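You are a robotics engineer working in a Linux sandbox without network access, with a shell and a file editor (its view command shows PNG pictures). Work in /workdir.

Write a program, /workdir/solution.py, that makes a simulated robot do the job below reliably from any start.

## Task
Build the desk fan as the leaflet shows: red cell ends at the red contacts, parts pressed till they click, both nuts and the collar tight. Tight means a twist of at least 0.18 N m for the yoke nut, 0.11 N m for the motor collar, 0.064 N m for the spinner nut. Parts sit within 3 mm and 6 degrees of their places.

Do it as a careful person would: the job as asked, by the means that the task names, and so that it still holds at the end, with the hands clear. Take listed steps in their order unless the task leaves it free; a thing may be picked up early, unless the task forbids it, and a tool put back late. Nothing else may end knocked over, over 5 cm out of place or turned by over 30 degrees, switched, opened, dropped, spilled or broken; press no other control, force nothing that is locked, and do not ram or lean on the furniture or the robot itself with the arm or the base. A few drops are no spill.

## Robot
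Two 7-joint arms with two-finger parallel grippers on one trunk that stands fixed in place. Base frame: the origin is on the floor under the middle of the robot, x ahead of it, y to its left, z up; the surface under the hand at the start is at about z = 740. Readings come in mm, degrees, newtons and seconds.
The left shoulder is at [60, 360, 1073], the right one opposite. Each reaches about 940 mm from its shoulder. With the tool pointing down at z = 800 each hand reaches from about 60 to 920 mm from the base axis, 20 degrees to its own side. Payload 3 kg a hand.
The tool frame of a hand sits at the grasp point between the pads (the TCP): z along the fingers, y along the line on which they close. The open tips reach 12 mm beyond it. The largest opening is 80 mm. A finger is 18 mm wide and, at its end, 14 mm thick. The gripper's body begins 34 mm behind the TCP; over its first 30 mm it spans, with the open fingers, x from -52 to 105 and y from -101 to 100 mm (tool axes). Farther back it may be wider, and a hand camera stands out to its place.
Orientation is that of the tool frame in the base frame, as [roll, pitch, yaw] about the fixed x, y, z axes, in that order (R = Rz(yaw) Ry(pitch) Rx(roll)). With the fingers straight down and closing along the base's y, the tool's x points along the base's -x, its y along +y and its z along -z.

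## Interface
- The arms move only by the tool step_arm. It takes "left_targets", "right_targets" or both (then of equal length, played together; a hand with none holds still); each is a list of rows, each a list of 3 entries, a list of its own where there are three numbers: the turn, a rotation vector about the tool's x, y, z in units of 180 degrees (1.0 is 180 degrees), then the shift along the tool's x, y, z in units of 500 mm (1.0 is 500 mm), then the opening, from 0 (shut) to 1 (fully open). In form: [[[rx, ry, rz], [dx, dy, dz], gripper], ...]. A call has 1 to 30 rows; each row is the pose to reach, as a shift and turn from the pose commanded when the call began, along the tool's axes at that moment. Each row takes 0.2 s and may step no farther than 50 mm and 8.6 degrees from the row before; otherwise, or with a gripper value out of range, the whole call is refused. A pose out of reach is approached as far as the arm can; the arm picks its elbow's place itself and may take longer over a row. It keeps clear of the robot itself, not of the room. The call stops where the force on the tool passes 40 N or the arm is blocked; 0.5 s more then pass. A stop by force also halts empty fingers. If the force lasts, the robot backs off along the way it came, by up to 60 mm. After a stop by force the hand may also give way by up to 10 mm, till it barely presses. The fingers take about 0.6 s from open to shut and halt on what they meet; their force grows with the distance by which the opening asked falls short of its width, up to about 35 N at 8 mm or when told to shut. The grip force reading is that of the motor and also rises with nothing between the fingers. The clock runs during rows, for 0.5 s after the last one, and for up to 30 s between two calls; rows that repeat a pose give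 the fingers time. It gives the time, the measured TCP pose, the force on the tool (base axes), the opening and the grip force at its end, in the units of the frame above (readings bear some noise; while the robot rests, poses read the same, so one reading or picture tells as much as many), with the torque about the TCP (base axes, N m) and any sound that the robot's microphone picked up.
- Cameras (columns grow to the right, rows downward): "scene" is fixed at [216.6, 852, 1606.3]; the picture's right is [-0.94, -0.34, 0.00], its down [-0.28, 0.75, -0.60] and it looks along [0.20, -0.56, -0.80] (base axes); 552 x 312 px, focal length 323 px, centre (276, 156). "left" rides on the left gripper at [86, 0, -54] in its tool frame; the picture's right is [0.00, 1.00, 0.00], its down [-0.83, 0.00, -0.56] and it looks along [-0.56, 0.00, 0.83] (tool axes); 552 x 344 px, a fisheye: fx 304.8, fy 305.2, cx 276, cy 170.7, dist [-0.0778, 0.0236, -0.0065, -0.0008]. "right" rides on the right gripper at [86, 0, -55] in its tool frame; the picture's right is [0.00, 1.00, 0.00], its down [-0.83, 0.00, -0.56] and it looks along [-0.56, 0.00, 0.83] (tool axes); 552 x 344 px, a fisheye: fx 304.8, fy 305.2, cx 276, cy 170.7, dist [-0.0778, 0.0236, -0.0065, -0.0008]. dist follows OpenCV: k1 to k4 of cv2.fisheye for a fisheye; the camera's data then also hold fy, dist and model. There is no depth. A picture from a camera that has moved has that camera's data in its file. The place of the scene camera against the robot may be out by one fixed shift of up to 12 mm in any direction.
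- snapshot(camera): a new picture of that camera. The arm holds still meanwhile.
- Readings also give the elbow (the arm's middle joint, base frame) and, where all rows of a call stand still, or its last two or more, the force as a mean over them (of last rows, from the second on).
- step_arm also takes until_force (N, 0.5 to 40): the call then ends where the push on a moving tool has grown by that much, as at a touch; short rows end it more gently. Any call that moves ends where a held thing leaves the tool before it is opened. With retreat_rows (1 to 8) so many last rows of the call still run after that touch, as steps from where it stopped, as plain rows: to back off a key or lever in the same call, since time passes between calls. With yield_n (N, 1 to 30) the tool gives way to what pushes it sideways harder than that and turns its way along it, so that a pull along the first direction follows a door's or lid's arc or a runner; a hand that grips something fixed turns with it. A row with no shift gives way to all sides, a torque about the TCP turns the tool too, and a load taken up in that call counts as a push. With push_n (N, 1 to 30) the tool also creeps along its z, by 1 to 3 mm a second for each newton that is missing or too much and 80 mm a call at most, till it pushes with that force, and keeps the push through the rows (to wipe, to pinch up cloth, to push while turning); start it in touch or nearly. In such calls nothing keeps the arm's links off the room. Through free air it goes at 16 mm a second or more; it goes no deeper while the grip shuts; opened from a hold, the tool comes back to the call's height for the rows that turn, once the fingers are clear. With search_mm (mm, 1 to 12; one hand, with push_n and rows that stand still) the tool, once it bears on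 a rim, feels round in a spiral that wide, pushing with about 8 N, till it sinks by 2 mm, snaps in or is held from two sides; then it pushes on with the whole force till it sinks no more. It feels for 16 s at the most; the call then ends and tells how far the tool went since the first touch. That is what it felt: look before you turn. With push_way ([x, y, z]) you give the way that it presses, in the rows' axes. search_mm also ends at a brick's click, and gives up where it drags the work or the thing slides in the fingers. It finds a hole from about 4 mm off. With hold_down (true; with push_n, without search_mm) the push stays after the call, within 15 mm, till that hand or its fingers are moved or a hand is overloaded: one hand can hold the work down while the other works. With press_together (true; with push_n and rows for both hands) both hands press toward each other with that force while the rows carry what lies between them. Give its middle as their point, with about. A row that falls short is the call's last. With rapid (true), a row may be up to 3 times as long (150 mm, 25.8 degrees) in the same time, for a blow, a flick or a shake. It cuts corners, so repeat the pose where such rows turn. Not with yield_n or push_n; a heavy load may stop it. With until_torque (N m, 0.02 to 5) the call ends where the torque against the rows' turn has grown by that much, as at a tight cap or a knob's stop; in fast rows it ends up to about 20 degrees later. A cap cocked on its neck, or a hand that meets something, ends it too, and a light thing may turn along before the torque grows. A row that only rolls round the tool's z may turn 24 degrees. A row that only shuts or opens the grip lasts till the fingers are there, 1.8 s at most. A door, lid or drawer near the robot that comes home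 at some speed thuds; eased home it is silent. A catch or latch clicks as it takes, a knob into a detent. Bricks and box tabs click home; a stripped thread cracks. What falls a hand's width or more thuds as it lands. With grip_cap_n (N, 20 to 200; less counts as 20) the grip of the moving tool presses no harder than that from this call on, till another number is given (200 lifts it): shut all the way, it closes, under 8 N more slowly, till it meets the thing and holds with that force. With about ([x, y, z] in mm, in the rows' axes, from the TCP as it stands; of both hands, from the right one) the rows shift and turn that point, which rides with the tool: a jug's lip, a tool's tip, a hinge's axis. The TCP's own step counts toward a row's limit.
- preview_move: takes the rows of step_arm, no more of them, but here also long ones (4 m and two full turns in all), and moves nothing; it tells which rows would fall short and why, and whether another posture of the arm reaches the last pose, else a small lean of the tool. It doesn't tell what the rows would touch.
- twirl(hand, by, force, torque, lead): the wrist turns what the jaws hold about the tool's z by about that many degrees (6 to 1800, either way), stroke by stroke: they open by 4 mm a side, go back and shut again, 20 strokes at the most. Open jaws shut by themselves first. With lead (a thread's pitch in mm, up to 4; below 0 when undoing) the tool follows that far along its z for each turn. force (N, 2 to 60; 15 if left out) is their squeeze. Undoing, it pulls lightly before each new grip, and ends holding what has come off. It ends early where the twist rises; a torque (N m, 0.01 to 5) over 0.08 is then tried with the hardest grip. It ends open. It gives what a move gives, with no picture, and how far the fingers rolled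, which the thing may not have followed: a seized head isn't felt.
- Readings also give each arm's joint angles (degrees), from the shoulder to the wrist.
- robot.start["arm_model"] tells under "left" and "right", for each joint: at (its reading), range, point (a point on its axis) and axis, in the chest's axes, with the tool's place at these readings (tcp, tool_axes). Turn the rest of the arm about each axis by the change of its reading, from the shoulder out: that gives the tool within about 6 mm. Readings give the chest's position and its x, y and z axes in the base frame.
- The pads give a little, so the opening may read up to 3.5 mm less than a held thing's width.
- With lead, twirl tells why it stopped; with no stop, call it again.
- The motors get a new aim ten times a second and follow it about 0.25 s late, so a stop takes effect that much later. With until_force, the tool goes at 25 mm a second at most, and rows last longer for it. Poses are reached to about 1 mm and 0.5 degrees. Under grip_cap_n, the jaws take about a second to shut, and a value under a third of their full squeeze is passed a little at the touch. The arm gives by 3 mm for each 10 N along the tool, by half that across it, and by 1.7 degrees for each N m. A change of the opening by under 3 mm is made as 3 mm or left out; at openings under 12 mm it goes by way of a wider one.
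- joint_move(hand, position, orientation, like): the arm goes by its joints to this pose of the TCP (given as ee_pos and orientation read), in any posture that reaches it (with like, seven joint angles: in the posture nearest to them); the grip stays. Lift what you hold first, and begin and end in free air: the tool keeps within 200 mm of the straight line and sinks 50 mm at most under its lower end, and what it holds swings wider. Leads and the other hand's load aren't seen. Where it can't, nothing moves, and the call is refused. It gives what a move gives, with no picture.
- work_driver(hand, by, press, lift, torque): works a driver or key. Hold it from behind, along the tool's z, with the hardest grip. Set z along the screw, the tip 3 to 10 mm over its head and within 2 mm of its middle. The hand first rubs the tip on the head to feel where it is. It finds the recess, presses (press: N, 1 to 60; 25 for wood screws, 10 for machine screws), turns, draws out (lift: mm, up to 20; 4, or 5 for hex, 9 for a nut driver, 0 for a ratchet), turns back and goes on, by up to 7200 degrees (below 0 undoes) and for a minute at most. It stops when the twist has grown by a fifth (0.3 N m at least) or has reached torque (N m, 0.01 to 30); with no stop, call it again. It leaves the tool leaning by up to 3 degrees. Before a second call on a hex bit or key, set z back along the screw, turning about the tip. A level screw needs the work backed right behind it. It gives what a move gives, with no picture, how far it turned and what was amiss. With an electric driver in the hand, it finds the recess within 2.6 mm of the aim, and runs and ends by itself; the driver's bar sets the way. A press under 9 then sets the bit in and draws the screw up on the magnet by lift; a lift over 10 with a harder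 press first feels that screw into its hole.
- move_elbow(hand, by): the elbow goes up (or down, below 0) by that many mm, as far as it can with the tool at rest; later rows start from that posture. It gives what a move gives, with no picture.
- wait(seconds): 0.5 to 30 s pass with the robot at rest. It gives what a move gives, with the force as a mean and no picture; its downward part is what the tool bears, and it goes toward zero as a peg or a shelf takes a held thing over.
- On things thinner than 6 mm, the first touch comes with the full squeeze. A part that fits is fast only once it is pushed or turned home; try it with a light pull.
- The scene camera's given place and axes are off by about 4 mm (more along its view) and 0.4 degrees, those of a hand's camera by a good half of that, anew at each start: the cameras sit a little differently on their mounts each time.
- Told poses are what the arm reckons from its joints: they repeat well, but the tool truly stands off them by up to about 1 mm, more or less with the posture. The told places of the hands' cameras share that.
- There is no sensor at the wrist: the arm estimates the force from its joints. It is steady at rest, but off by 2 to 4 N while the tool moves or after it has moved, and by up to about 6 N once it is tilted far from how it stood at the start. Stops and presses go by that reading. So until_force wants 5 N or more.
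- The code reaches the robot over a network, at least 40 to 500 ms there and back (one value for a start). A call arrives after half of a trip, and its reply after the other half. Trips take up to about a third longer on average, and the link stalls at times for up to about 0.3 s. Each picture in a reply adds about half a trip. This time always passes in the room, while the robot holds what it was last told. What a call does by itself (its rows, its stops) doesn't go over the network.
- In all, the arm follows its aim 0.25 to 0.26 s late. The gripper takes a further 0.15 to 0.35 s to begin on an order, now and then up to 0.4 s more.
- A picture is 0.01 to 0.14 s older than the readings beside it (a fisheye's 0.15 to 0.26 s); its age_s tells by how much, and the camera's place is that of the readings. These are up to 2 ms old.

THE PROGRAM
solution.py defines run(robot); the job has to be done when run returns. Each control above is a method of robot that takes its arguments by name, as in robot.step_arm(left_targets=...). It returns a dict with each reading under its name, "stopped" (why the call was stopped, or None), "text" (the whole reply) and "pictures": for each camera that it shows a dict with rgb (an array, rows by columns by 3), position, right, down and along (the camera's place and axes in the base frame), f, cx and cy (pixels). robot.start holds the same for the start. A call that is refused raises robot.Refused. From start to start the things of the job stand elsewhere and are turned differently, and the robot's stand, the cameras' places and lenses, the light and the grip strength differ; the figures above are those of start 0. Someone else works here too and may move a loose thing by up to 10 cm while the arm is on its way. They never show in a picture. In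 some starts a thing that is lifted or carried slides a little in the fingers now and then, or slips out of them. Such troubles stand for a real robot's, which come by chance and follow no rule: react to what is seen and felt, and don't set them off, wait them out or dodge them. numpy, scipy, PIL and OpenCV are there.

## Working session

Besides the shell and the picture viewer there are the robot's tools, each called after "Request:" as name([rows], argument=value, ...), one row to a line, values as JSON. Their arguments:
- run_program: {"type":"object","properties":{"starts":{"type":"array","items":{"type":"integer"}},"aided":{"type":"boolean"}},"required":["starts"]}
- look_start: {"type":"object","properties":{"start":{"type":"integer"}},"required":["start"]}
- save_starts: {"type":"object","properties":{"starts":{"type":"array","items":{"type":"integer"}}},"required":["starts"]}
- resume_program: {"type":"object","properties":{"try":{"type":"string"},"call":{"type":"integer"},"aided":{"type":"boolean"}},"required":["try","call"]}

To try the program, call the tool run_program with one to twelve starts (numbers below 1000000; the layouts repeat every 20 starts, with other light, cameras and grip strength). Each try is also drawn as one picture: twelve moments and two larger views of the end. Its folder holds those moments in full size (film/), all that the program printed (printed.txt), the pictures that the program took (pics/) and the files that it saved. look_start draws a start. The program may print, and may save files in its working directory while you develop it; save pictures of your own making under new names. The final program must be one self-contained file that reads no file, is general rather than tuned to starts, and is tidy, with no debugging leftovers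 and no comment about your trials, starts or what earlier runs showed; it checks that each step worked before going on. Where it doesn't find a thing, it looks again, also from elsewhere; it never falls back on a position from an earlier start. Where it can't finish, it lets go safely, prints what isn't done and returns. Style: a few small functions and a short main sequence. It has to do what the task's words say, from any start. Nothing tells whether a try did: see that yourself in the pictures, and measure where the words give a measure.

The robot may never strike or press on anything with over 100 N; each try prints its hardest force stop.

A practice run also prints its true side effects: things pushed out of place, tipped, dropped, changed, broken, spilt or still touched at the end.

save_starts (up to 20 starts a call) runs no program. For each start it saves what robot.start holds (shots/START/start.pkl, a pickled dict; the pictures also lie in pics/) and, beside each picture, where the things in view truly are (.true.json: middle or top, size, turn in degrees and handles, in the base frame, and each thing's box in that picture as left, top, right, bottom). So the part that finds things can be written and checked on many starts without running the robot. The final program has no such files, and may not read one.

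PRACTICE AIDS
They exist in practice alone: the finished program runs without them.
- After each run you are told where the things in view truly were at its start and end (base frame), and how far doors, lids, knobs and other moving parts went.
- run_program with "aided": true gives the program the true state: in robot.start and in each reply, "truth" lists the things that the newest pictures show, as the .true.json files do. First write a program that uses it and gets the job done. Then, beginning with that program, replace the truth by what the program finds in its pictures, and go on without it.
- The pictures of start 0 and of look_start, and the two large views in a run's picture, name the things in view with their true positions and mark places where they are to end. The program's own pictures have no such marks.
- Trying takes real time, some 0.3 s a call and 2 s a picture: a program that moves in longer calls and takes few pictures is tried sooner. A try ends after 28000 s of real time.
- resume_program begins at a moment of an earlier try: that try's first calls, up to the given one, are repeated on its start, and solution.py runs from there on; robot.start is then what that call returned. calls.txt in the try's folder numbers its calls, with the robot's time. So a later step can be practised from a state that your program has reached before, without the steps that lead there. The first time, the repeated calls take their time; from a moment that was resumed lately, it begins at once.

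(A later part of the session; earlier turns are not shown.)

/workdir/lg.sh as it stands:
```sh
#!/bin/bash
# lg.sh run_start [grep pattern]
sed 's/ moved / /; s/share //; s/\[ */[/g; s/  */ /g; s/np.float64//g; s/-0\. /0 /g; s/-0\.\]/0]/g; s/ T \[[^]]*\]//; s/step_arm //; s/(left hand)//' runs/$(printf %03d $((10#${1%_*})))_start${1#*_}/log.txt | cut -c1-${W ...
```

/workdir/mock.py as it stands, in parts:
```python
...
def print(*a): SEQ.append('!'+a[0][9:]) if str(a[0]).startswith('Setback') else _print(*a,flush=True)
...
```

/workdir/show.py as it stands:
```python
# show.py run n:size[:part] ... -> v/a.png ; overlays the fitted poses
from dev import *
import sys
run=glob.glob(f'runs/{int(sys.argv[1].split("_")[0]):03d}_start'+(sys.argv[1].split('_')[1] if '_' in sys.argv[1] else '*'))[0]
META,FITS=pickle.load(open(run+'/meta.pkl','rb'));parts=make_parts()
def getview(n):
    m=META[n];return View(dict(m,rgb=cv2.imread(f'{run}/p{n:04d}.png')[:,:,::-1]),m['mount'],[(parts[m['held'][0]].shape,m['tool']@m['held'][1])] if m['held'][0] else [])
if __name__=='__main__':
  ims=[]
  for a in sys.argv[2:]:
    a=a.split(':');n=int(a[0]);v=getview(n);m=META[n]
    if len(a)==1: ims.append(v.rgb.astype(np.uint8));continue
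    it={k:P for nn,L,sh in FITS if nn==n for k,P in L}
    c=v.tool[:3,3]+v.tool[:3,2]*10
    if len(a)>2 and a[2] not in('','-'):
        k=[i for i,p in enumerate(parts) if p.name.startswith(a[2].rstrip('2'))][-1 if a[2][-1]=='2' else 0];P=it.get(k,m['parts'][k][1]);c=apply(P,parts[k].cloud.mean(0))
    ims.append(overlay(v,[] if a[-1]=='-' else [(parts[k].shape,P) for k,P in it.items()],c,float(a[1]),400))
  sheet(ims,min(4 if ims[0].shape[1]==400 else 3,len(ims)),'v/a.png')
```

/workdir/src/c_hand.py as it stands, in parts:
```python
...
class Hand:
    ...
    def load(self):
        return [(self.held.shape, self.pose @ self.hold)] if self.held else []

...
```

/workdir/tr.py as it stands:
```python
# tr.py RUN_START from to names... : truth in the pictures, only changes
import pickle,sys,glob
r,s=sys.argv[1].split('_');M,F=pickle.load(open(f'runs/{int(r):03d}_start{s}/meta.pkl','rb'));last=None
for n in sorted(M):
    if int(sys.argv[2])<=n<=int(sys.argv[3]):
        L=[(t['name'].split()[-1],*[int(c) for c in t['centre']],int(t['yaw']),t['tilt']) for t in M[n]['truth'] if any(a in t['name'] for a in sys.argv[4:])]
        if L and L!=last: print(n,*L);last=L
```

View /workdir/v/a.png

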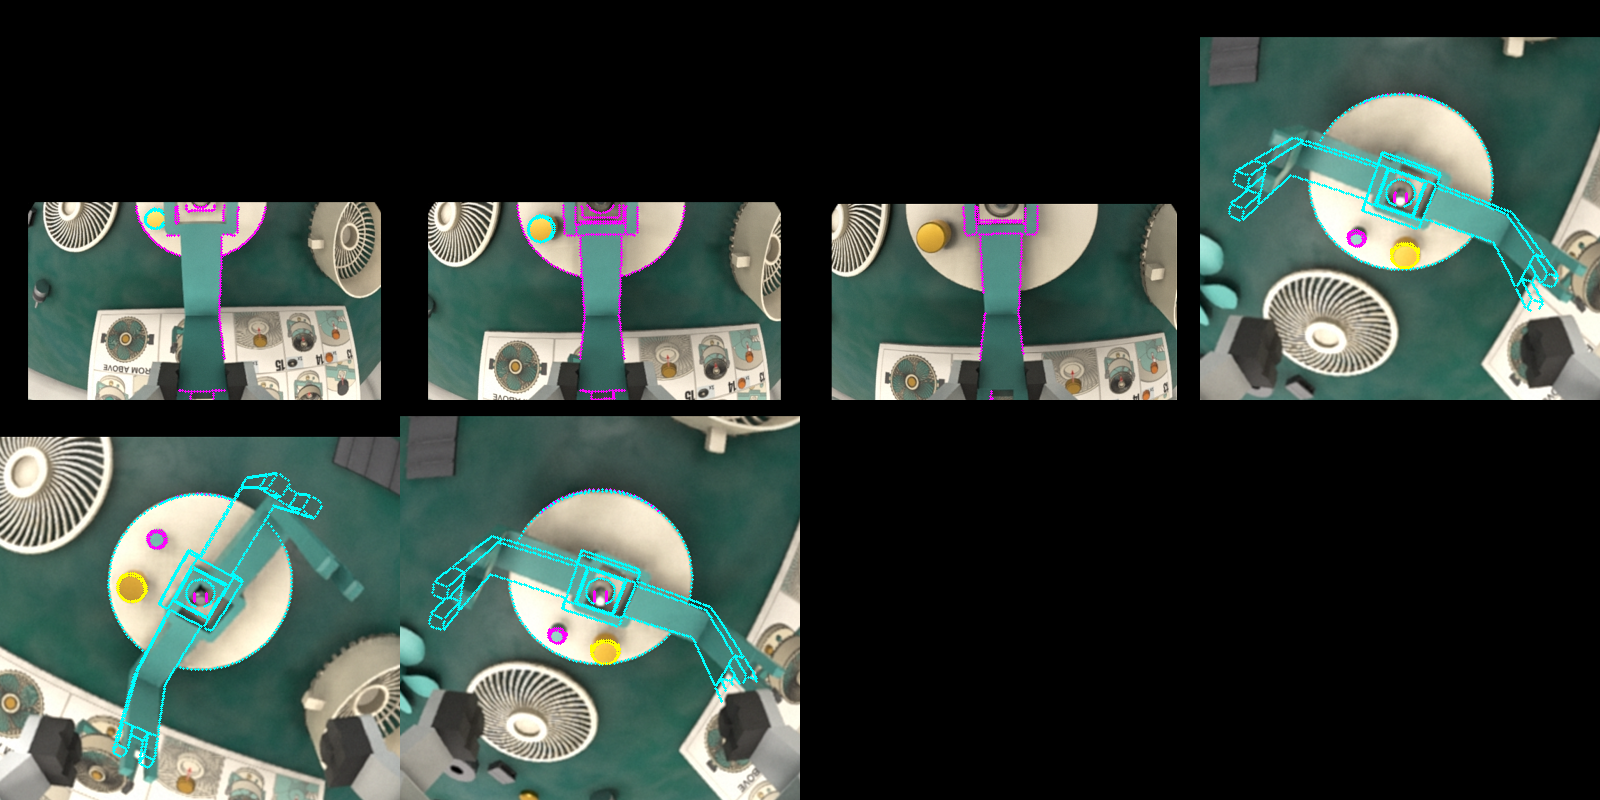

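```bash
cd /workdir && W=170 ./lg.sh 041_105 | awk '/state before motor /{f=1} f' | head -70; cat src/c_hand.py
```

```text
== state before motor call 984 t 1963.80
 fit inspect 989 motor 0.39 [-0.1 -1.8 0 ] [0. 0 -0.9] err [-0.5 -1. 0.3] tilt90
 fit inspect 989 motor 0.52 [-0.1 0.5 -1.3] [0. 0 0.3] z+1.3 err [-0.4 -0.6 -1. ] tilt90
 pick motor right tilt -30 48 stage 1 [466. 86.]
 fit pick 995 motor 0.58 [0.1 -0.9 0 ] [0 0. 0.2] err [-0.1 -1.5 0.3] tilt90
 fit pick 995 motor 0.66 [0.1 1.1 -0.5] [0 0. 0.] z+0.5 err [0 -0.4 -0.2] tilt90
 fit pick 1000 motor 0.76 [0. 0.4 0.2] [0 0 -0.4] z+0.8 err [-0.2 -0.4 -0.5] tilt90
 width 31.20
 # 1002 {'stopped': 'row 21 (right hand): the held thing left the tool'}
!! Setback: the motor slipped out of the fingers
== state before motor call 1030 t 2042.10
 fit inspect 1032 foot 12 0.52 [0.6 0.8 0 ] [0. 0. -0.2] 4s err [-1.1 0.6 0.4] y0.3
 fit inspect 1032 foot 12 0.63 [0.2 0. -0.7] [0. 0 0] z+0.7 err [-0.9 0.7 -0.3] y0.3
 fit inspect 1036 motor 0.24 [-13.1 42.4 12.2] [75.9 28. -5.8] z+1.6 err [12.8 -39.5 -1.6] tilt90
!! Setback: the motor is not where it should be
== state before motor call 1071 t 2147.20
 fit inspect 1073 foot 12 0.53 [0.9 1.3 0 ] [0. 0 -0.2] 5s err [-1.1 0.5 0.4] y0.4
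 fit inspect 1073 foot 12 0.62 [0.2 0.1 -0.7] [0. 0 -0.1] z+0.7 err [-0.9 0.6 -0.3] y0.3
 fit inspect 1077 motor 0.23 [-12.8 42.2 12.2] [76.2 28.1 -6.6] z+1.8 err [12.7 -39.9 -1.9] tilt90
!! Setback: the motor is not where it should be
== state before motor call 1112 t 2252.50
 fit inspect 1114 foot 12 0.56 [0.9 0.4 0 ] [0. 0. -0.2] 3s err [-1. 0.6 0.4] y0.3
 fit inspect 1114 foot 12 0.65 [0.1 0. -0.6] [0. 0 0] z+0.6 err [-0.9 0.6 -0.2] y0.3
!! Setback: there is no room to look
== state before motor call 1145 t 2343.60
 fit inspect 1147 foot 12 0.52 [0.7 0.9 0 ] [0. 0. -0.1] 3s err [-0.9 0.7 0.4] y0.3
 fit inspect 1147 foot 12 0.64 [0.1 -0.1 -0.6] [0. 0 0] z+0.6 err [-0.8 0.7 -0.2] y0.3
!! Setback: there is no room to look
== state before motor call 1178 t 2433.30
 fit inspect 1180 foot 12 0.55 [1.3 0.4 0 ] [0 0. -0.4] 4s err [-0.9 0.6 0.4] y0.3
 fit inspect 1180 foot 12 0.62 [0.1 0. -0.6] [0. 0 0] z+0.6 err [-0.8 0.6 -0.2] y0.3
!! Setback: there is no room to look
== state before motor call 1211 t 2523.60
 fit inspect 1213 foot 12 0.50 [1.1 0.6 0 ] [0. 0 179.9] 4s err [-0.7 0.8 0.4] y0.3
 fit inspect 1213 foot 12 0.61 [0.2 0. -0.7] [0. 0. 0] z+0.7 err [-0.5 0.8 -0.3] y0.3
!! Setback: there is no room to look
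!! Not done from motor too many setbacks
end call 1219 t 2580.60


GIVE = 0.38


class Hand:
    """One arm with its gripper and camera. All goals are tool poses in the base frame."""

    def __init__(self, robot, side):
        self.robot, self.side = robot, side
        self.chain = Chain(robot.start["arm_model"][side], np.array(robot.start["chest position"]))
        self.mount_error, self.clicks = np.eye(4), 0
        self.held = self.hold = self.held_width = self.way_back = None
        self.read(robot.start)
        self.aim = self.pose
        self.opening = 80.0 if self.width > 78 else 0.0

    def listen(self, reply):
        self.clicks += (reply.get("heard") or "").count("snap")
        return reply

    def read(self, reply):
        value = lambda name: np.array(reply[f"{self.side}_{name}"], float)
        self.pose = shift(*value("ee_pos"))
        self.pose[:3, :3] = Rotation.from_euler("xyz", value("orientation"), degrees=True).as_matrix()
        self.joints, self.width = value("joint angles"), float(value("gripper_width"))
        self.force, self.torque = value("ft_force"), value("torque")
        return self.listen(reply)

    def is_at(self, goal):
        return apart(self.pose, goal) < 4 and angle_between(self.pose, goal) < 2.5

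    def check_hold(self):
        if self.held and self.opening == 0 and self.width < 0.6 * self.held_width:
            part, self.held = self.held, None
            part.pose, part.tumbled = part.rested(self.pose @ self.hold), True
            raise Trouble(f"the {part.name} slipped out of the fingers")

    def play(self, poses, opening=None, **options):
        """Runs through the poses, one a row, and tells whether it came to their end."""
        openings = np.broadcast_to(self.opening if opening is None else np.clip(opening, 0, 80), len(poses))
        for first in range(0, len(poses), 30):
            batch = list(zip(poses, openings))[first:first + 30]
            rows = [[(rotvec(step) / 180).tolist(), (step[:3, 3] / 500).tolist(), float(width) / 80]
                    for pose, width in batch for step in [inv(self.aim) @ pose]]
            stopped = self.read(self.robot.step_arm(**{f"{self.side}_targets": rows}, **options))["stopped"]
            last, self.opening = batch[-1]
            self.aim = self.pose if stopped or "search_mm" in options else shift(*last[:3, 3]) @ turn(*rotvec(last))
            if "push_n" in options and not stopped:
                self.aim = at_height(self.aim, self.pose[2, 3] - GIVE * max(self.force[2], 0))
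            self.check_hold()
            if stopped:
                return False
        return True

    def go(self, goal, rest=0, step=45, **options):
        return self.play((between(self.aim, goal, step) or [goal]) + [goal] * rest, **options)

    def rise(self, by, **options):
        return self.go(raised(self.aim, by), **options)

    def grip(self, opening):
        self.play([self.aim], opening)

    def push(self, force, rows=5, **options):
        """Pushes straight down for a while."""
        self.play([self.aim] * rows, push_n=force, push_way=(-self.aim[2, :3]).tolist(), **options)

    def eased(self):
        """The aim at which the hand stays where it is without pushing."""
        return at_height(self.aim, self.pose[2, 3])

    def lower(self, goal, force=9, step=45):
        """Goes to the goal or as far as a touch lets it. A touch that is only felt once doesn't count."""
        for _ in range(4):
            before = self.pose
            if self.go(goal, step=step, until_force=force):
                return True
            if apart(before, self.pose) < 0.8:
                break
        return False

    def approach(self, goal):
        """Comes down on the goal gently, and on the last bit makes up for what the arm lags behind its aim."""
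        return self.lower(raised(goal, 7)) and self.lower(goal @ inv(self.pose) @ self.aim, step=1.5)

    def hover(self, goal):
        """Brings what it holds exactly to a pose. The arm ignores tiny steps, so it corrects in little hops."""
        self.lower(goal @ inv(self.hold))
        for _ in range(4):
            miss = (goal - self.pose @ self.hold)[:2, 3]
            if np.hypot(*miss) < 0.3:
                break
            aim = shift(*0.7 * miss) @ self.aim
            self.play([raised(aim, 6), raised(aim, 6), raised(aim, 3), aim])

    def swing(self, goal):
        """Goes by the joints, high over the table, into the elbow-up posture above the goal."""
        top = at_height(goal, max(HIGH, goal[2, 3]))
        over = next((tool for tool in [top, *between(top, upright(top))] if self.chain.posture(tool) is not None), None)
        check(over is not None, "a pose is out of reach")
        joints = self.chain.posture(over)
        self.aim = self.pose
        self.rise(max(0, HIGH - self.aim[2, 3]))
        angles = Rotation.from_matrix(over[:3, :3]).as_euler("xyz", degrees=True)
        reply = self.read(self.robot.joint_move(hand=self.side, position=over[:3, 3].tolist(), orientation=angles.tolist(), like=joints.tolist()))
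        self.aim = self.pose if reply["stopped"] else over
        self.check_hold()

    def load(self):
        return [(self.held.shape, self.pose @ self.hold)] if self.held else []

    def look(self):
        picture = self.listen(self.robot.snapshot(camera=self.side))["pictures"][self.side]
        return View(dict(picture, tool=self.pose, width=self.width), self.mount_error, self.load())
```

```bash
cd /workdir && python3 tr.py 041_105 1000 1218 motor | awk 'NR%4==1' | head; python3 - <<'E'
import pickle,numpy as np
np.set_printoptions(precision=0,suppress=True)
M,F=pickle.load(open('runs/041_start105/meta.pkl','rb'))
for n in (1032,1036,1073,1077,1114,1147,1180,1213):
    print(n,[(a,p[:3,3]) for a,p,r in M[n]['parts'] if a=='motor'])
print(sorted(k for k in M if 1002<k<1042))
E
python3 show.py 041_105 1036 1038 1040 1005 1007 1009
```

```text
1000 ('motor', 659, -340, 756, -11, 90) ('collar', 591, -186, 750, -100, 0)
1032 [('motor', array([466.,  87., 744.]))]
1036 [('motor', array([466.,  87., 744.]))]
1073 [('motor', array([466.,  87., 744.]))]
1077 [('motor', array([466.,  87., 744.]))]
1114 [('motor', array([885., 301., 756.]))]
1147 [('motor', array([883., 306., 756.]))]
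1180 [('motor', array([883., 297., 756.]))]
1213 [('motor', array([886., 302., 756.]))]
[1007, 1009, 1011, 1013, 1015, 1017, 1020, 1022, 1024, 1026, 1028, 1030, 1032, 1034, 1036, 1038, 1040]Traceback (most recent call last):
  File "/workdir/show.py", line 11, in <module>
    a=a.split(':');n=int(a[0]);v=getview(n);m=META[n]
                                 ~~~~~~~^^^
  File "/workdir/show.py", line 7, in getview
    m=META[n];return View(dict(m,rgb=cv2.imread(f'{run}/p{n:04d}.png')[:,:,::-1]),m['mount'],[(parts[m['held'][0]].shape,m['tool']@m['held'][1])] if m['held'][0] else [])
      ~~~~^^^
KeyError: 1005
```

```bash
cd /workdir && python3 show.py 041_105 1015 1020 1022 1036 1038 1040; python3 - <<'E'
import pickle,numpy as np
M,F=pickle.load(open('/workdir/runs/041_start105/meta.pkl','rb'))
for n in (1015,1020,1036,1077):
    print(n,[(t['centre'],t['yaw'],t['tilt']) for t in M[n]['truth'] if t['name']=='fan motor'],M[n]['side'])
E
```

```text
1015 [([449.0, 138.0, 756.0], 17.0, 90)] right
1020 [([449.0, 138.0, 756.0], 17.0, 90)] left
1036 [([449.0, 138.0, 756.0], 17.0, 90)] left
1077 [([449.0, 138.0, 756.0], 17.0, 90)] left
```

View /workdir/v/a.png

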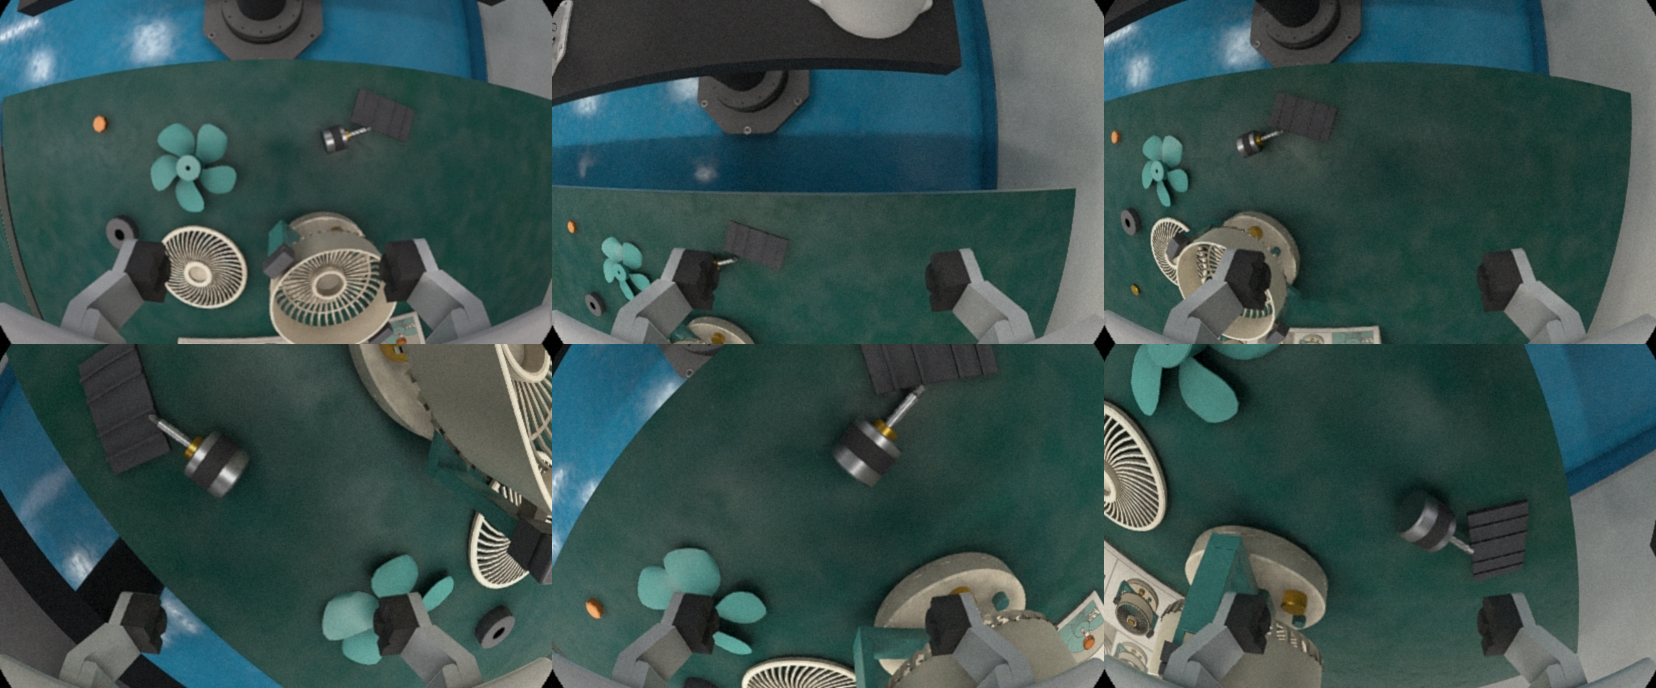

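```bash
cd /workdir && cat src/a_geom.py src/d_see.py; cat ins.py
```

```text
from collections import namedtuple
from contextlib import suppress
from functools import cached_property
from itertools import islice, product

import numpy as np
import cv2
from scipy import ndimage
from scipy.optimize import linear_sum_assignment
from scipy.spatial import cKDTree
from scipy.spatial.transform import Rotation

TABLE = 740.4
HIGH = 1050.0
UP = np.array([0.0, 0.0, 1.0])


class Trouble(Exception):
    """A step did not work as it should."""


def check(condition, trouble):
    if not condition:
        raise Trouble(trouble)


# ---------------------------------------------------------------- poses (4 x 4, mm and degrees)

def shift(x=0.0, y=0.0, z=0.0):
    pose = np.eye(4)
    pose[:3, 3] = x, y, z
    return pose


def turn(x=0.0, y=0.0, z=0.0):
    """The turn about the given rotation vector."""
    pose = np.eye(4)
    pose[:3, :3] = cv2.Rodrigues(np.radians([float(x), float(y), float(z)]))[0]
    return pose


def inv(pose):
    back = np.eye(4)
    back[:3, :3] = pose[:3, :3].T
    back[:3, 3] = -pose[:3, :3].T @ pose[:3, 3]
    return back


def apply(pose, points):
    return np.asarray(points, float) @ pose[:3, :3].T + pose[:3, 3]


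def rotvec(pose):
    return Rotation.from_matrix(pose[:3, :3]).as_rotvec(degrees=True)


def heading(pose):
    return np.degrees(np.arctan2(pose[1, 0], pose[0, 0]))


def lean(pose):
    """How far the z axis of a pose is from upright."""
    return np.degrees(np.arccos(np.clip(pose[2, 2], -1, 1)))


def wrap(angle, period=360.0):
    return (angle + period / 2) % period - period / 2


def raised(pose, by):
    return shift(z=by) @ pose


def at_height(pose, z):
    return raised(pose, z - pose[2, 3])


def apart(a, b):
    return float(np.linalg.norm(a[:3, 3] - b[:3, 3]))


def angle_between(a, b):
    return float(np.linalg.norm(rotvec(inv(a) @ b)))


DOWN = np.diag([-1.0, 1.0, -1.0, 1.0])


def swing_and_twist(tool):
    """Splits a tool pose into its tilt from straight down and its yaw."""
    axis = np.cross(-UP, tool[:3, 2])
    size = np.linalg.norm(axis)
    swing = axis / max(size, 1e-9) * np.degrees(np.arctan2(size, -tool[2, 2]))
    return swing, heading(turn(*-swing) @ tool @ DOWN)


def upright(tool):
    return shift(*tool[:3, 3]) @ turn(z=swing_and_twist(tool)[1]) @ DOWN


def rolls(tool, angle):
    """Poses that roll a tool about its own axis."""
    count = int(np.ceil(abs(angle) / 23.5))
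    return [tool @ turn(z=angle * (k + 1) / count) for k in range(count)]


def between(start, goal, step=45.0):
    """Poses on the straight way to the goal."""
    change = rotvec(inv(start) @ goal)
    count = int(np.ceil(max(apart(start, goal) / step, np.linalg.norm(change) / 8) - 1e-6))
    return [shift(*(goal[:3, 3] - start[:3, 3]) * s) @ start @ turn(*change * s) for s in np.linspace(0, 1, count + 1)[1:]]

# ---------------------------------------------------------------- pictures and shapes

MAT, TEAL, GREEN, BLUE, RED, YELLOW, ORANGE, CREAM, GREY, BLACK = (1 << k for k in range(10))
STEEL, NOT_MAT = CREAM | GREY | BLACK, 2 * BLACK - 1 - MAT


def name_paints(rgb):
    """The paint of each pixel, judged against the green mat."""
    red, green, blue = np.moveaxis(rgb + 1, -1, 0)
    greenish = (green > 1.25 * red) & (green > blue)
    mat = np.median(rgb[greenish], axis=0) + 1 if greenish.sum() > 2000 else np.array([50.0, 85.0, 78.0])
    greener, bluer = (green - red) / (mat[1] - mat[0]), (blue - green + mat[1] - mat[2]) / (mat[1] - mat[0])
    like = ((np.abs(greener - 1) < 0.4) & (np.abs(bluer) < 0.3)).astype(np.float32)
    greener *= (cv2.blur(like, (91, 91)) + 0.05) / (cv2.blur(like * greener, (91, 91)) + 0.05)
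    warmth, hue = 1 - blue / red, (green - blue) / np.maximum(red - blue, 1)
    rules = {BLUE: (bluer > 0.5) & (blue > 1.3 * red), GREEN: (greener > 0.9) & (bluer < -0.55), TEAL: greener > 1.33, MAT: greener > 0.42,
             RED: (red > 1.25 * green) & (hue < 0.27), ORANGE: (warmth > 0.3) & (hue < 0.54), YELLOW: (warmth > 0.3) | (warmth > 0.15) & (hue > 0.9),
             CREAM: green > 1.55 * mat[1], BLACK: green < 0.65 * mat[1]}
    return np.select(list(rules.values()), list(rules), GREY)


class View:
    """A picture of a hand's fisheye camera. load: the shape and pose of what the hand holds, if anything."""

    def __init__(self, picture, mount_error, load=()):
        self.rgb = picture["rgb"].astype(np.float32)
        self.smooth = cv2.GaussianBlur(self.rgb, (0, 0), 0.7)
        self.told = shift(*picture["position"])
        self.told[:3, :3] = Rotation.from_matrix(np.array([picture[k] for k in ("right", "down", "along")]).T).as_matrix()
        self.pose = self.told @ mount_error
        self.focal, self.centre = np.array([picture["f"], picture["fy"]]), np.array([picture["cx"], picture["cy"]]) - 0.5
        self.dist = picture["dist"]
        self.tool, self.width, self.load = picture["tool"], picture["width"], load

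    @property
    def eye(self):
        return self.pose[:3, 3]

    def project(self, points):
        local = (points - self.eye) @ self.pose[:3, :3]
        off_axis = np.hypot(local[..., 0], local[..., 1]) + 1e-9
        angle = np.minimum(np.arctan2(off_axis, local[..., 2]), 1.3)
        bent = angle * np.polyval([*self.dist[::-1], 1], angle ** 2)
        return self.centre + self.focal * local[..., :2] * (bent / off_axis)[..., None]

    def sees(self, points, margin=4):
        """Which points lie in the picture and not behind the fingers."""
        u, v = np.moveaxis(self.project(points), -1, 0)
        inside = (np.abs(u - 275.5) < 276 - margin) & (np.abs(v - 171.5) < 172 - margin) & (np.hypot(u - 276, v - 171) < 305)
        local, eye = apply(inv(self.tool), points), apply(inv(self.tool), self.eye)
        for solid in fingers(self.width) if np.any(inside & (v > 200)) else ():
            inside &= ~solid.hides(local, eye)
        return inside

    @cached_property
    def paint_map(self):
        return name_paints(self.smooth)

    def paints(self, points, offsets=None):
        """The paints seen at points; with offsets, for each of these small shifts along the table."""
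        pixels = self.project(points)
        if offsets is not None:
            pixels = pixels + np.tensordot(offsets, [self.project(points + step) - pixels for step in np.eye(3)[:2]], 1)
        u, v = np.moveaxis(np.rint(pixels).astype(int), -1, 0)
        return self.paint_map[v.clip(0, 343), u.clip(0, 551)]

    def colours(self, pixels):
        flat = pixels.reshape(-1, 2).astype(np.float32)
        grid = np.pad(flat, ((0, -len(flat) % 1000), (0, 0))).reshape(-1, 1000, 2)
        found = cv2.remap(self.smooth, grid, None, cv2.INTER_LINEAR, borderMode=cv2.BORDER_REPLICATE)
        return found.reshape(-1, 3)[:len(flat)].reshape(*pixels.shape[:-1], 3)


def spaced(low, high, step):
    return np.linspace(low, high, int(np.ceil((high - low) / step)) + 1)


def slab(start, way, low, high):
    """Where along rays a coordinate enters and leaves an interval."""
    way = np.where(np.abs(way) < 1e-9, 1e-9, way)
    a, b = (low - start) / way, (high - start) / way
    return np.minimum(a, b), np.maximum(a, b)


class Round:
    """A cylinder or tube along z. Its edges to look for: t(op), b(ottom), s(ides), i(nner top)."""

    def __init__(self, radius, bottom, top, edges="tbs", bore=0.0, at=(0.0, 0.0)):
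        self.radius, self.bottom, self.top, self.edges, self.bore = radius, bottom, top, edges, bore
        self.at = np.array([*at, 0.0])

    def outline(self, eye):
        lines = []
        for mark, radius, z in (("t", self.radius, self.top), ("b", self.radius, self.bottom), ("i", self.bore, self.top)):
            if mark in self.edges or mark == "b" and "s" in self.edges and eye[2] < z:
                a = np.linspace(0, 2 * np.pi, int(np.clip(radius * 4, 12, 140)), endpoint=False)
                ring = np.c_[np.cos(a), np.sin(a), 0 * a]
                lines.append((self.at + radius * ring + z * UP, np.cross(UP, ring)))
        if "s" in self.edges:
            x, y, _ = eye - self.at
            z = np.linspace(self.bottom, self.top, int((self.top - self.bottom) / 1.5) + 3)[1:-1, None]
            for side in (-1, 1) if np.hypot(x, y) > self.radius else ():
                a = np.arctan2(y, x) + side * np.arccos(self.radius / np.hypot(x, y))
                lines.append((self.at + self.radius * np.array([np.cos(a), np.sin(a), 0]) + z * UP, UP + 0 * z))
        return lines

    def hides(self, points, eye):
        start, way = points - self.at, eye - points

        def within(radius):
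            a, b = (way[..., :2] ** 2).sum(-1) + 1e-9, (start[..., :2] * way[..., :2]).sum(-1)
            half = np.sqrt(np.maximum(b * b - a * ((start[..., :2] ** 2).sum(-1) - radius ** 2), 0))
            return (-b - half) / a, (-b + half) / a

        (enter, leave), (near, far) = slab(start[..., 2], way[..., 2], self.bottom + 0.1, self.top - 0.1), within(self.radius - 0.1)
        enter, leave = np.maximum(np.maximum(enter, near), 0), np.minimum(np.minimum(leave, far), 1)
        near, far = within(self.bore + 0.1 if self.bore else 0)
        return (enter < leave) & ~((near <= enter) & (leave <= far))

    def distance(self, points):
        out = np.linalg.norm((points - self.at)[:, :2], axis=1)
        radial = np.maximum(out - self.radius, self.bore - out if self.bore else -np.inf)
        return np.maximum(radial, np.maximum(self.bottom - points[:, 2], points[:, 2] - self.top))

    def surface(self, step):
        rings = [(r, z) for r in spaced(self.bore, self.radius, step) for z in spaced(self.bottom, self.top, step)
                 if r in (self.bore, self.radius) or z in (self.bottom, self.top)]
        return self.at + [(r * np.cos(a), r * np.sin(a), z) for r, z in rings for a in spaced(0, 2 * np.pi, step / max(r, 1.5 * step))]


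class Block:
    """A box. Its edges to look for: those along x, y and z; with t, those of the top alone."""

    def __init__(self, x, y, z, edges="xyz"):
        self.low, self.high = np.sort([x, y, z]).T.astype(float)
        self.edges = edges

    def outline(self, eye):
        lines = []
        for axis in (k for k in range(3) if "xyz"[k] in self.edges):
            count = int(np.clip((self.high - self.low)[axis] / 1.5, 1, 30)) + 2
            for corner in range(4):
                points = np.tile(np.where(np.roll([0, corner & 1, corner >> 1], axis), self.high, self.low), (count - 2, 1))
                points[:, axis] = np.linspace(self.low[axis], self.high[axis], count)[1:-1]
                if "t" not in self.edges or axis == 2 or points[0, 2] == self.high[2]:
                    lines.append((points, np.eye(3)[axis] + 0 * points))
        return lines

    def hides(self, points, eye):
        enter, leave = slab(points, eye - points, self.low + 0.1, self.high - 0.1)
        return np.maximum(enter.max(-1), 0) < np.minimum(leave.min(-1), 1)

    def distance(self, points):
        return np.maximum(self.low - points, points - self.high).max(1)

    def surface(self, step):
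        grid = np.stack(np.meshgrid(*(spaced(a, b, step) for a, b in zip(self.low, self.high))), -1).reshape(-1, 3)
        return grid[self.distance(grid) > -1e-6]


def fingers(width):
    """What the fingers hide from the camera, in the tool frame."""
    inner = width / 2
    return [Block(x, side * np.array(y), z) for side in (-1, 1) for x, y, z in (
        ((-10, 10), (inner - 0.5, inner + 16), (-12, 13)), ((-12, 12), (inner + 3, inner + 30), (-40, -9)))]


def finger_edges(width):
    """The clear edges on the camera's side of the fingers, in the tool frame."""
    lines = ((8.1, -3.5), (8.1, 7.0)), ((12.95, -3.5), (12.95, 7.0)), ((9.3, 8.65), (11.8, 8.65))
    points, tangents = [], []
    for side in (-1, 1):
        for line in lines:
            a, b = (np.array([10.85, side * (width / 2 + y), z]) for y, z in line)
            points.append(np.linspace(a, b, 16))
            tangents.append(np.tile((b - a) / np.linalg.norm(b - a), (16, 1)))
    return np.vstack(points), np.vstack(tangents)


def shown(view, points, items):
    """Which points a view shows in spite of some shapes, given with their poses."""
    seen = view.sees(points)
    for shape, pose in [*items, *view.load]:
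        local, eye = apply(inv(pose), points), apply(inv(pose), view.eye)
        for solid in shape:
            seen &= ~solid.hides(local, eye)
    return seen


def visible_edges(shape, pose, view, others=()):
    """Points on a shape's edges that the view shows, and their directions, in the shape's frame."""
    eye = apply(inv(pose), view.eye)
    points, tangents = (np.vstack(column) for column in zip(*[line for solid in shape for line in solid.outline(eye)]))
    seen = shown(view, apply(pose, points), [(shape, pose), *others])
    return points[seen], tangents[seen]


def painted(paint, *solids):
    """Gives solids their paint, and some points at which to look for it."""
    for solid in solids:
        points = solid.surface(np.ptp(solid.surface(8), axis=0).max() / 13)
        solid.paint, solid.marks = paint, points[np.random.default_rng(0).permutation(len(points))[:150]]
    return list(solids)


def paint_share(items, views, others=(), offsets=None):
    """How far the solids in view show their paints."""
    solids = [(solid, pose) for shape, pose in items for solid in shape]
    points = np.vstack([apply(pose, solid.marks) for solid, pose in solids])
    owner = np.repeat(np.arange(len(solids)), [len(solid.marks) for solid, _ in solids])
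    wanted, right, count = np.array([solid.paint for solid, _ in solids])[owner], 0, 0
    for view in views:
        seen = np.flatnonzero(shown(view, points, [*items, *others]))
        seen = seen[::1 + len(seen) // 400]
        owns = np.eye(len(solids), dtype=np.float32)[owner[seen]]
        count += owns.sum(0)
        right += (view.paints(points[seen], offsets) & wanted[seen] > 0) @ owns
    return (np.sum(right / (count + 3), axis=-1) + 0.01) / (np.sum(count / (count + 3)) + 0.02)


def across(view, points, tangents):
    """The pixels of edge points, and the unit steps along and across their edges."""
    pixels = view.project(points)
    along = view.project(points + 0.1 * tangents) - pixels
    along /= np.linalg.norm(along, axis=-1, keepdims=True) + 1e-9
    return pixels, along, along[..., ::-1] * [1, -1]


def find_edges(view, points, tangents, reach):
    """For each edge point, how many pixels aside the picture has an edge, and how clear that one is."""
    pixels, along, normal = across(view, points, tangents)
    steps = np.arange(-reach - 1.5, reach + 1.6, 0.5)
    profile = sum(view.colours((pixels + k * along)[:, None] + steps[:, None] * normal[:, None]) for k in (-1, 0, 1)) / 3
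    slope = np.linalg.norm(profile[:, 4:] - profile[:, :-4], axis=2) / 2
    peaks = np.where((slope[:, 1:-1] >= slope[:, :-2]) & (slope[:, 1:-1] > slope[:, 2:]), slope[:, 1:-1], 0)
    best = np.argmax(np.sqrt(peaks) * np.exp(-0.5 * (steps[3:-3] / reach) ** 2), axis=1)
    left, top, right = (slope[np.arange(len(best)), best + k] for k in range(3))
    offset = steps[best + 3] + 0.25 * (left - right) / np.minimum(left - 2 * top + right, -1e-6)
    clear = np.clip((peaks.max(1) > 0) * (top - 1.5) / 8, 0, 1)
    return np.clip(offset, -reach - 1, reach + 1), clear, normal


def edge_equations(view, pose, points, tangents, reach, pivot):
    """A row for each edge point: its pixels' change with the pivot's six motions and the camera's six,
    then the change that the picture asks for, then its weight."""
    points = apply(pose, points)
    offset, clear, normal = find_edges(view, points, tangents @ pose[:3, :3].T, reach)
    pull = np.stack([((view.project(points + e) - view.project(points - e)) * normal).sum(1) for e in np.eye(3) / 2], 1)
    moved, seen_from = (np.c_[pull @ frame[:3, :3], np.radians(np.cross(points - frame[:3, 3], pull)) @ frame[:3, :3]]
                        for frame in (pivot, view.pose))
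    return np.c_[moved, -seen_from, offset, clear]


def fit(items, views, freedom, others=(), pivot=None, reaches=(6, 4, 3, 2, 2), mount_freedom=0.0):
    """Moves shapes, given with their poses, as one body onto the edges in the views.

    freedom: how far it may be off along and about the pivot's axes. With mount_freedom, the camera's place
    on the hand is found as well. Returns the motion, the share of the edges that are there, and their length."""
    pivot = shift(*items[0][1][:3, 3]) if pivot is None else pivot
    spread = np.maximum(np.r_[freedom, np.broadcast_to(mount_freedom, 6)], 1e-3)
    motion, total, share = np.eye(4), np.zeros(12), 0.5
    edges = [(view, pose, *visible_edges(shape, pose, view, [*items[:k], *items[k + 1:], *others]))
             for view in views for k, (shape, pose) in enumerate(items)]
    for reach in reaches:
        table = [edge_equations(view, motion @ pose, points, tangents, reach, motion @ pivot)
                 for view, pose, points, tangents in edges if len(points)]
        for view in views if np.any(mount_freedom) else ():
            table.append(edge_equations(view, view.tool, *finger_edges(view.width), reach, pivot) * (np.arange(14) >= 6))
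        if not table:
            break
        table = np.vstack(table)
        rows, offsets, weights, step = table[:, :12], table[:, 12], table[:, 13], np.zeros(12)
        for scale in (reach, reach / 2, reach / 4, reach / 4):
            trust = weights / (1 + ((offsets - rows @ step) / scale) ** 2) ** 2
            step = np.linalg.solve(rows.T @ (rows * trust[:, None]) + np.diag(spread ** -2.0),
                                   rows.T @ (trust * offsets) - total / spread ** 2)
        total += step
        share = (2 + np.sum((np.abs(offsets - rows @ step) < 1.0) * np.minimum(1, 3 * weights))) / (4 + len(weights))
        motion = motion @ pivot @ shift(*step[:3]) @ turn(*step[3:6]) @ inv(pivot)
        for view in views if np.any(mount_freedom) else ():
            view.pose = view.pose @ shift(*step[6:9]) @ turn(*step[9:])
    return motion, share, sum(len(points) for _, _, points, _ in edges)
# ins.py 'names' RUN..: replay first inspections (blind start) and compare with truth
from dev import *
import re
exec(open('devbench.py').read())
class B:
    setbacks=0
    def things(s,but=()): return [] if but else [s.p]
for d in sorted(sum([glob.glob(f'runs/{r}_*') for r in sys.argv[2:]],[])):
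    M,F=pickle.load(open(d+'/meta.pkl','rb'));last=None;out=[]
    for l in open(d+'/log.txt'):
        m=re.match(r'\s+fit inspect (\d+) (%s) +share'%sys.argv[1],l)
        if m and m[1]!=last:
            last=m[1];n=int(last);b=B();parts=make_parts();ns=[nn for nn,L,sh in F];i=ns.index(n);k=F[i][1][0][0];p=b.p=parts[k]
            ns=ns[i:i+(3 if len(p.attitudes())>1 else 2)];ns=sorted(set(ns));old=[P for nn,L,sh in F if nn==n for k,P in L][-1]
            cen=(p.cloud.min(0)+p.cloud.max(0))/2;c=apply(old,cen)
            ts=[t for k in ns for t in M[k]['truth'] if TRUTH.get(t['name'])==p.name and np.hypot(*(c[:2]-t['centre'][:2]))<12]
            if not ts or abs(lean(old)-90)<80 and not p.side and not p.beds: continue
            views=[View(dict(M[k],rgb=cv2.imread(f'{d}/p{k:04d}.png')[:,:,::-1]),M[k]['mount']) for k in ns];p.pose=M[n]['parts'][parts.index(p)][1]
            s=measure(b,p,views,leeway(p,5),0,likeliest(p,all_rests(p),views,9,16),reaches=(14,9,5,3,2));measure(b,p,views,leeway(p,1,.5),reaches=(4,3,2))
            e=np.linalg.norm(apply(p.pose,cen)-ts[0]['centre']);a=min(angle_between(p.pose@turn(z=z),old) for z in p.spins)
            out.append(f'{p.name[:3]}{100*s:.0f}'+(f'[{n} e{e:.1f} a{a:.0f}]' if e>2.2 or a>8 else ''))
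    print(d[5:],' '.join(out),flush=True)
```

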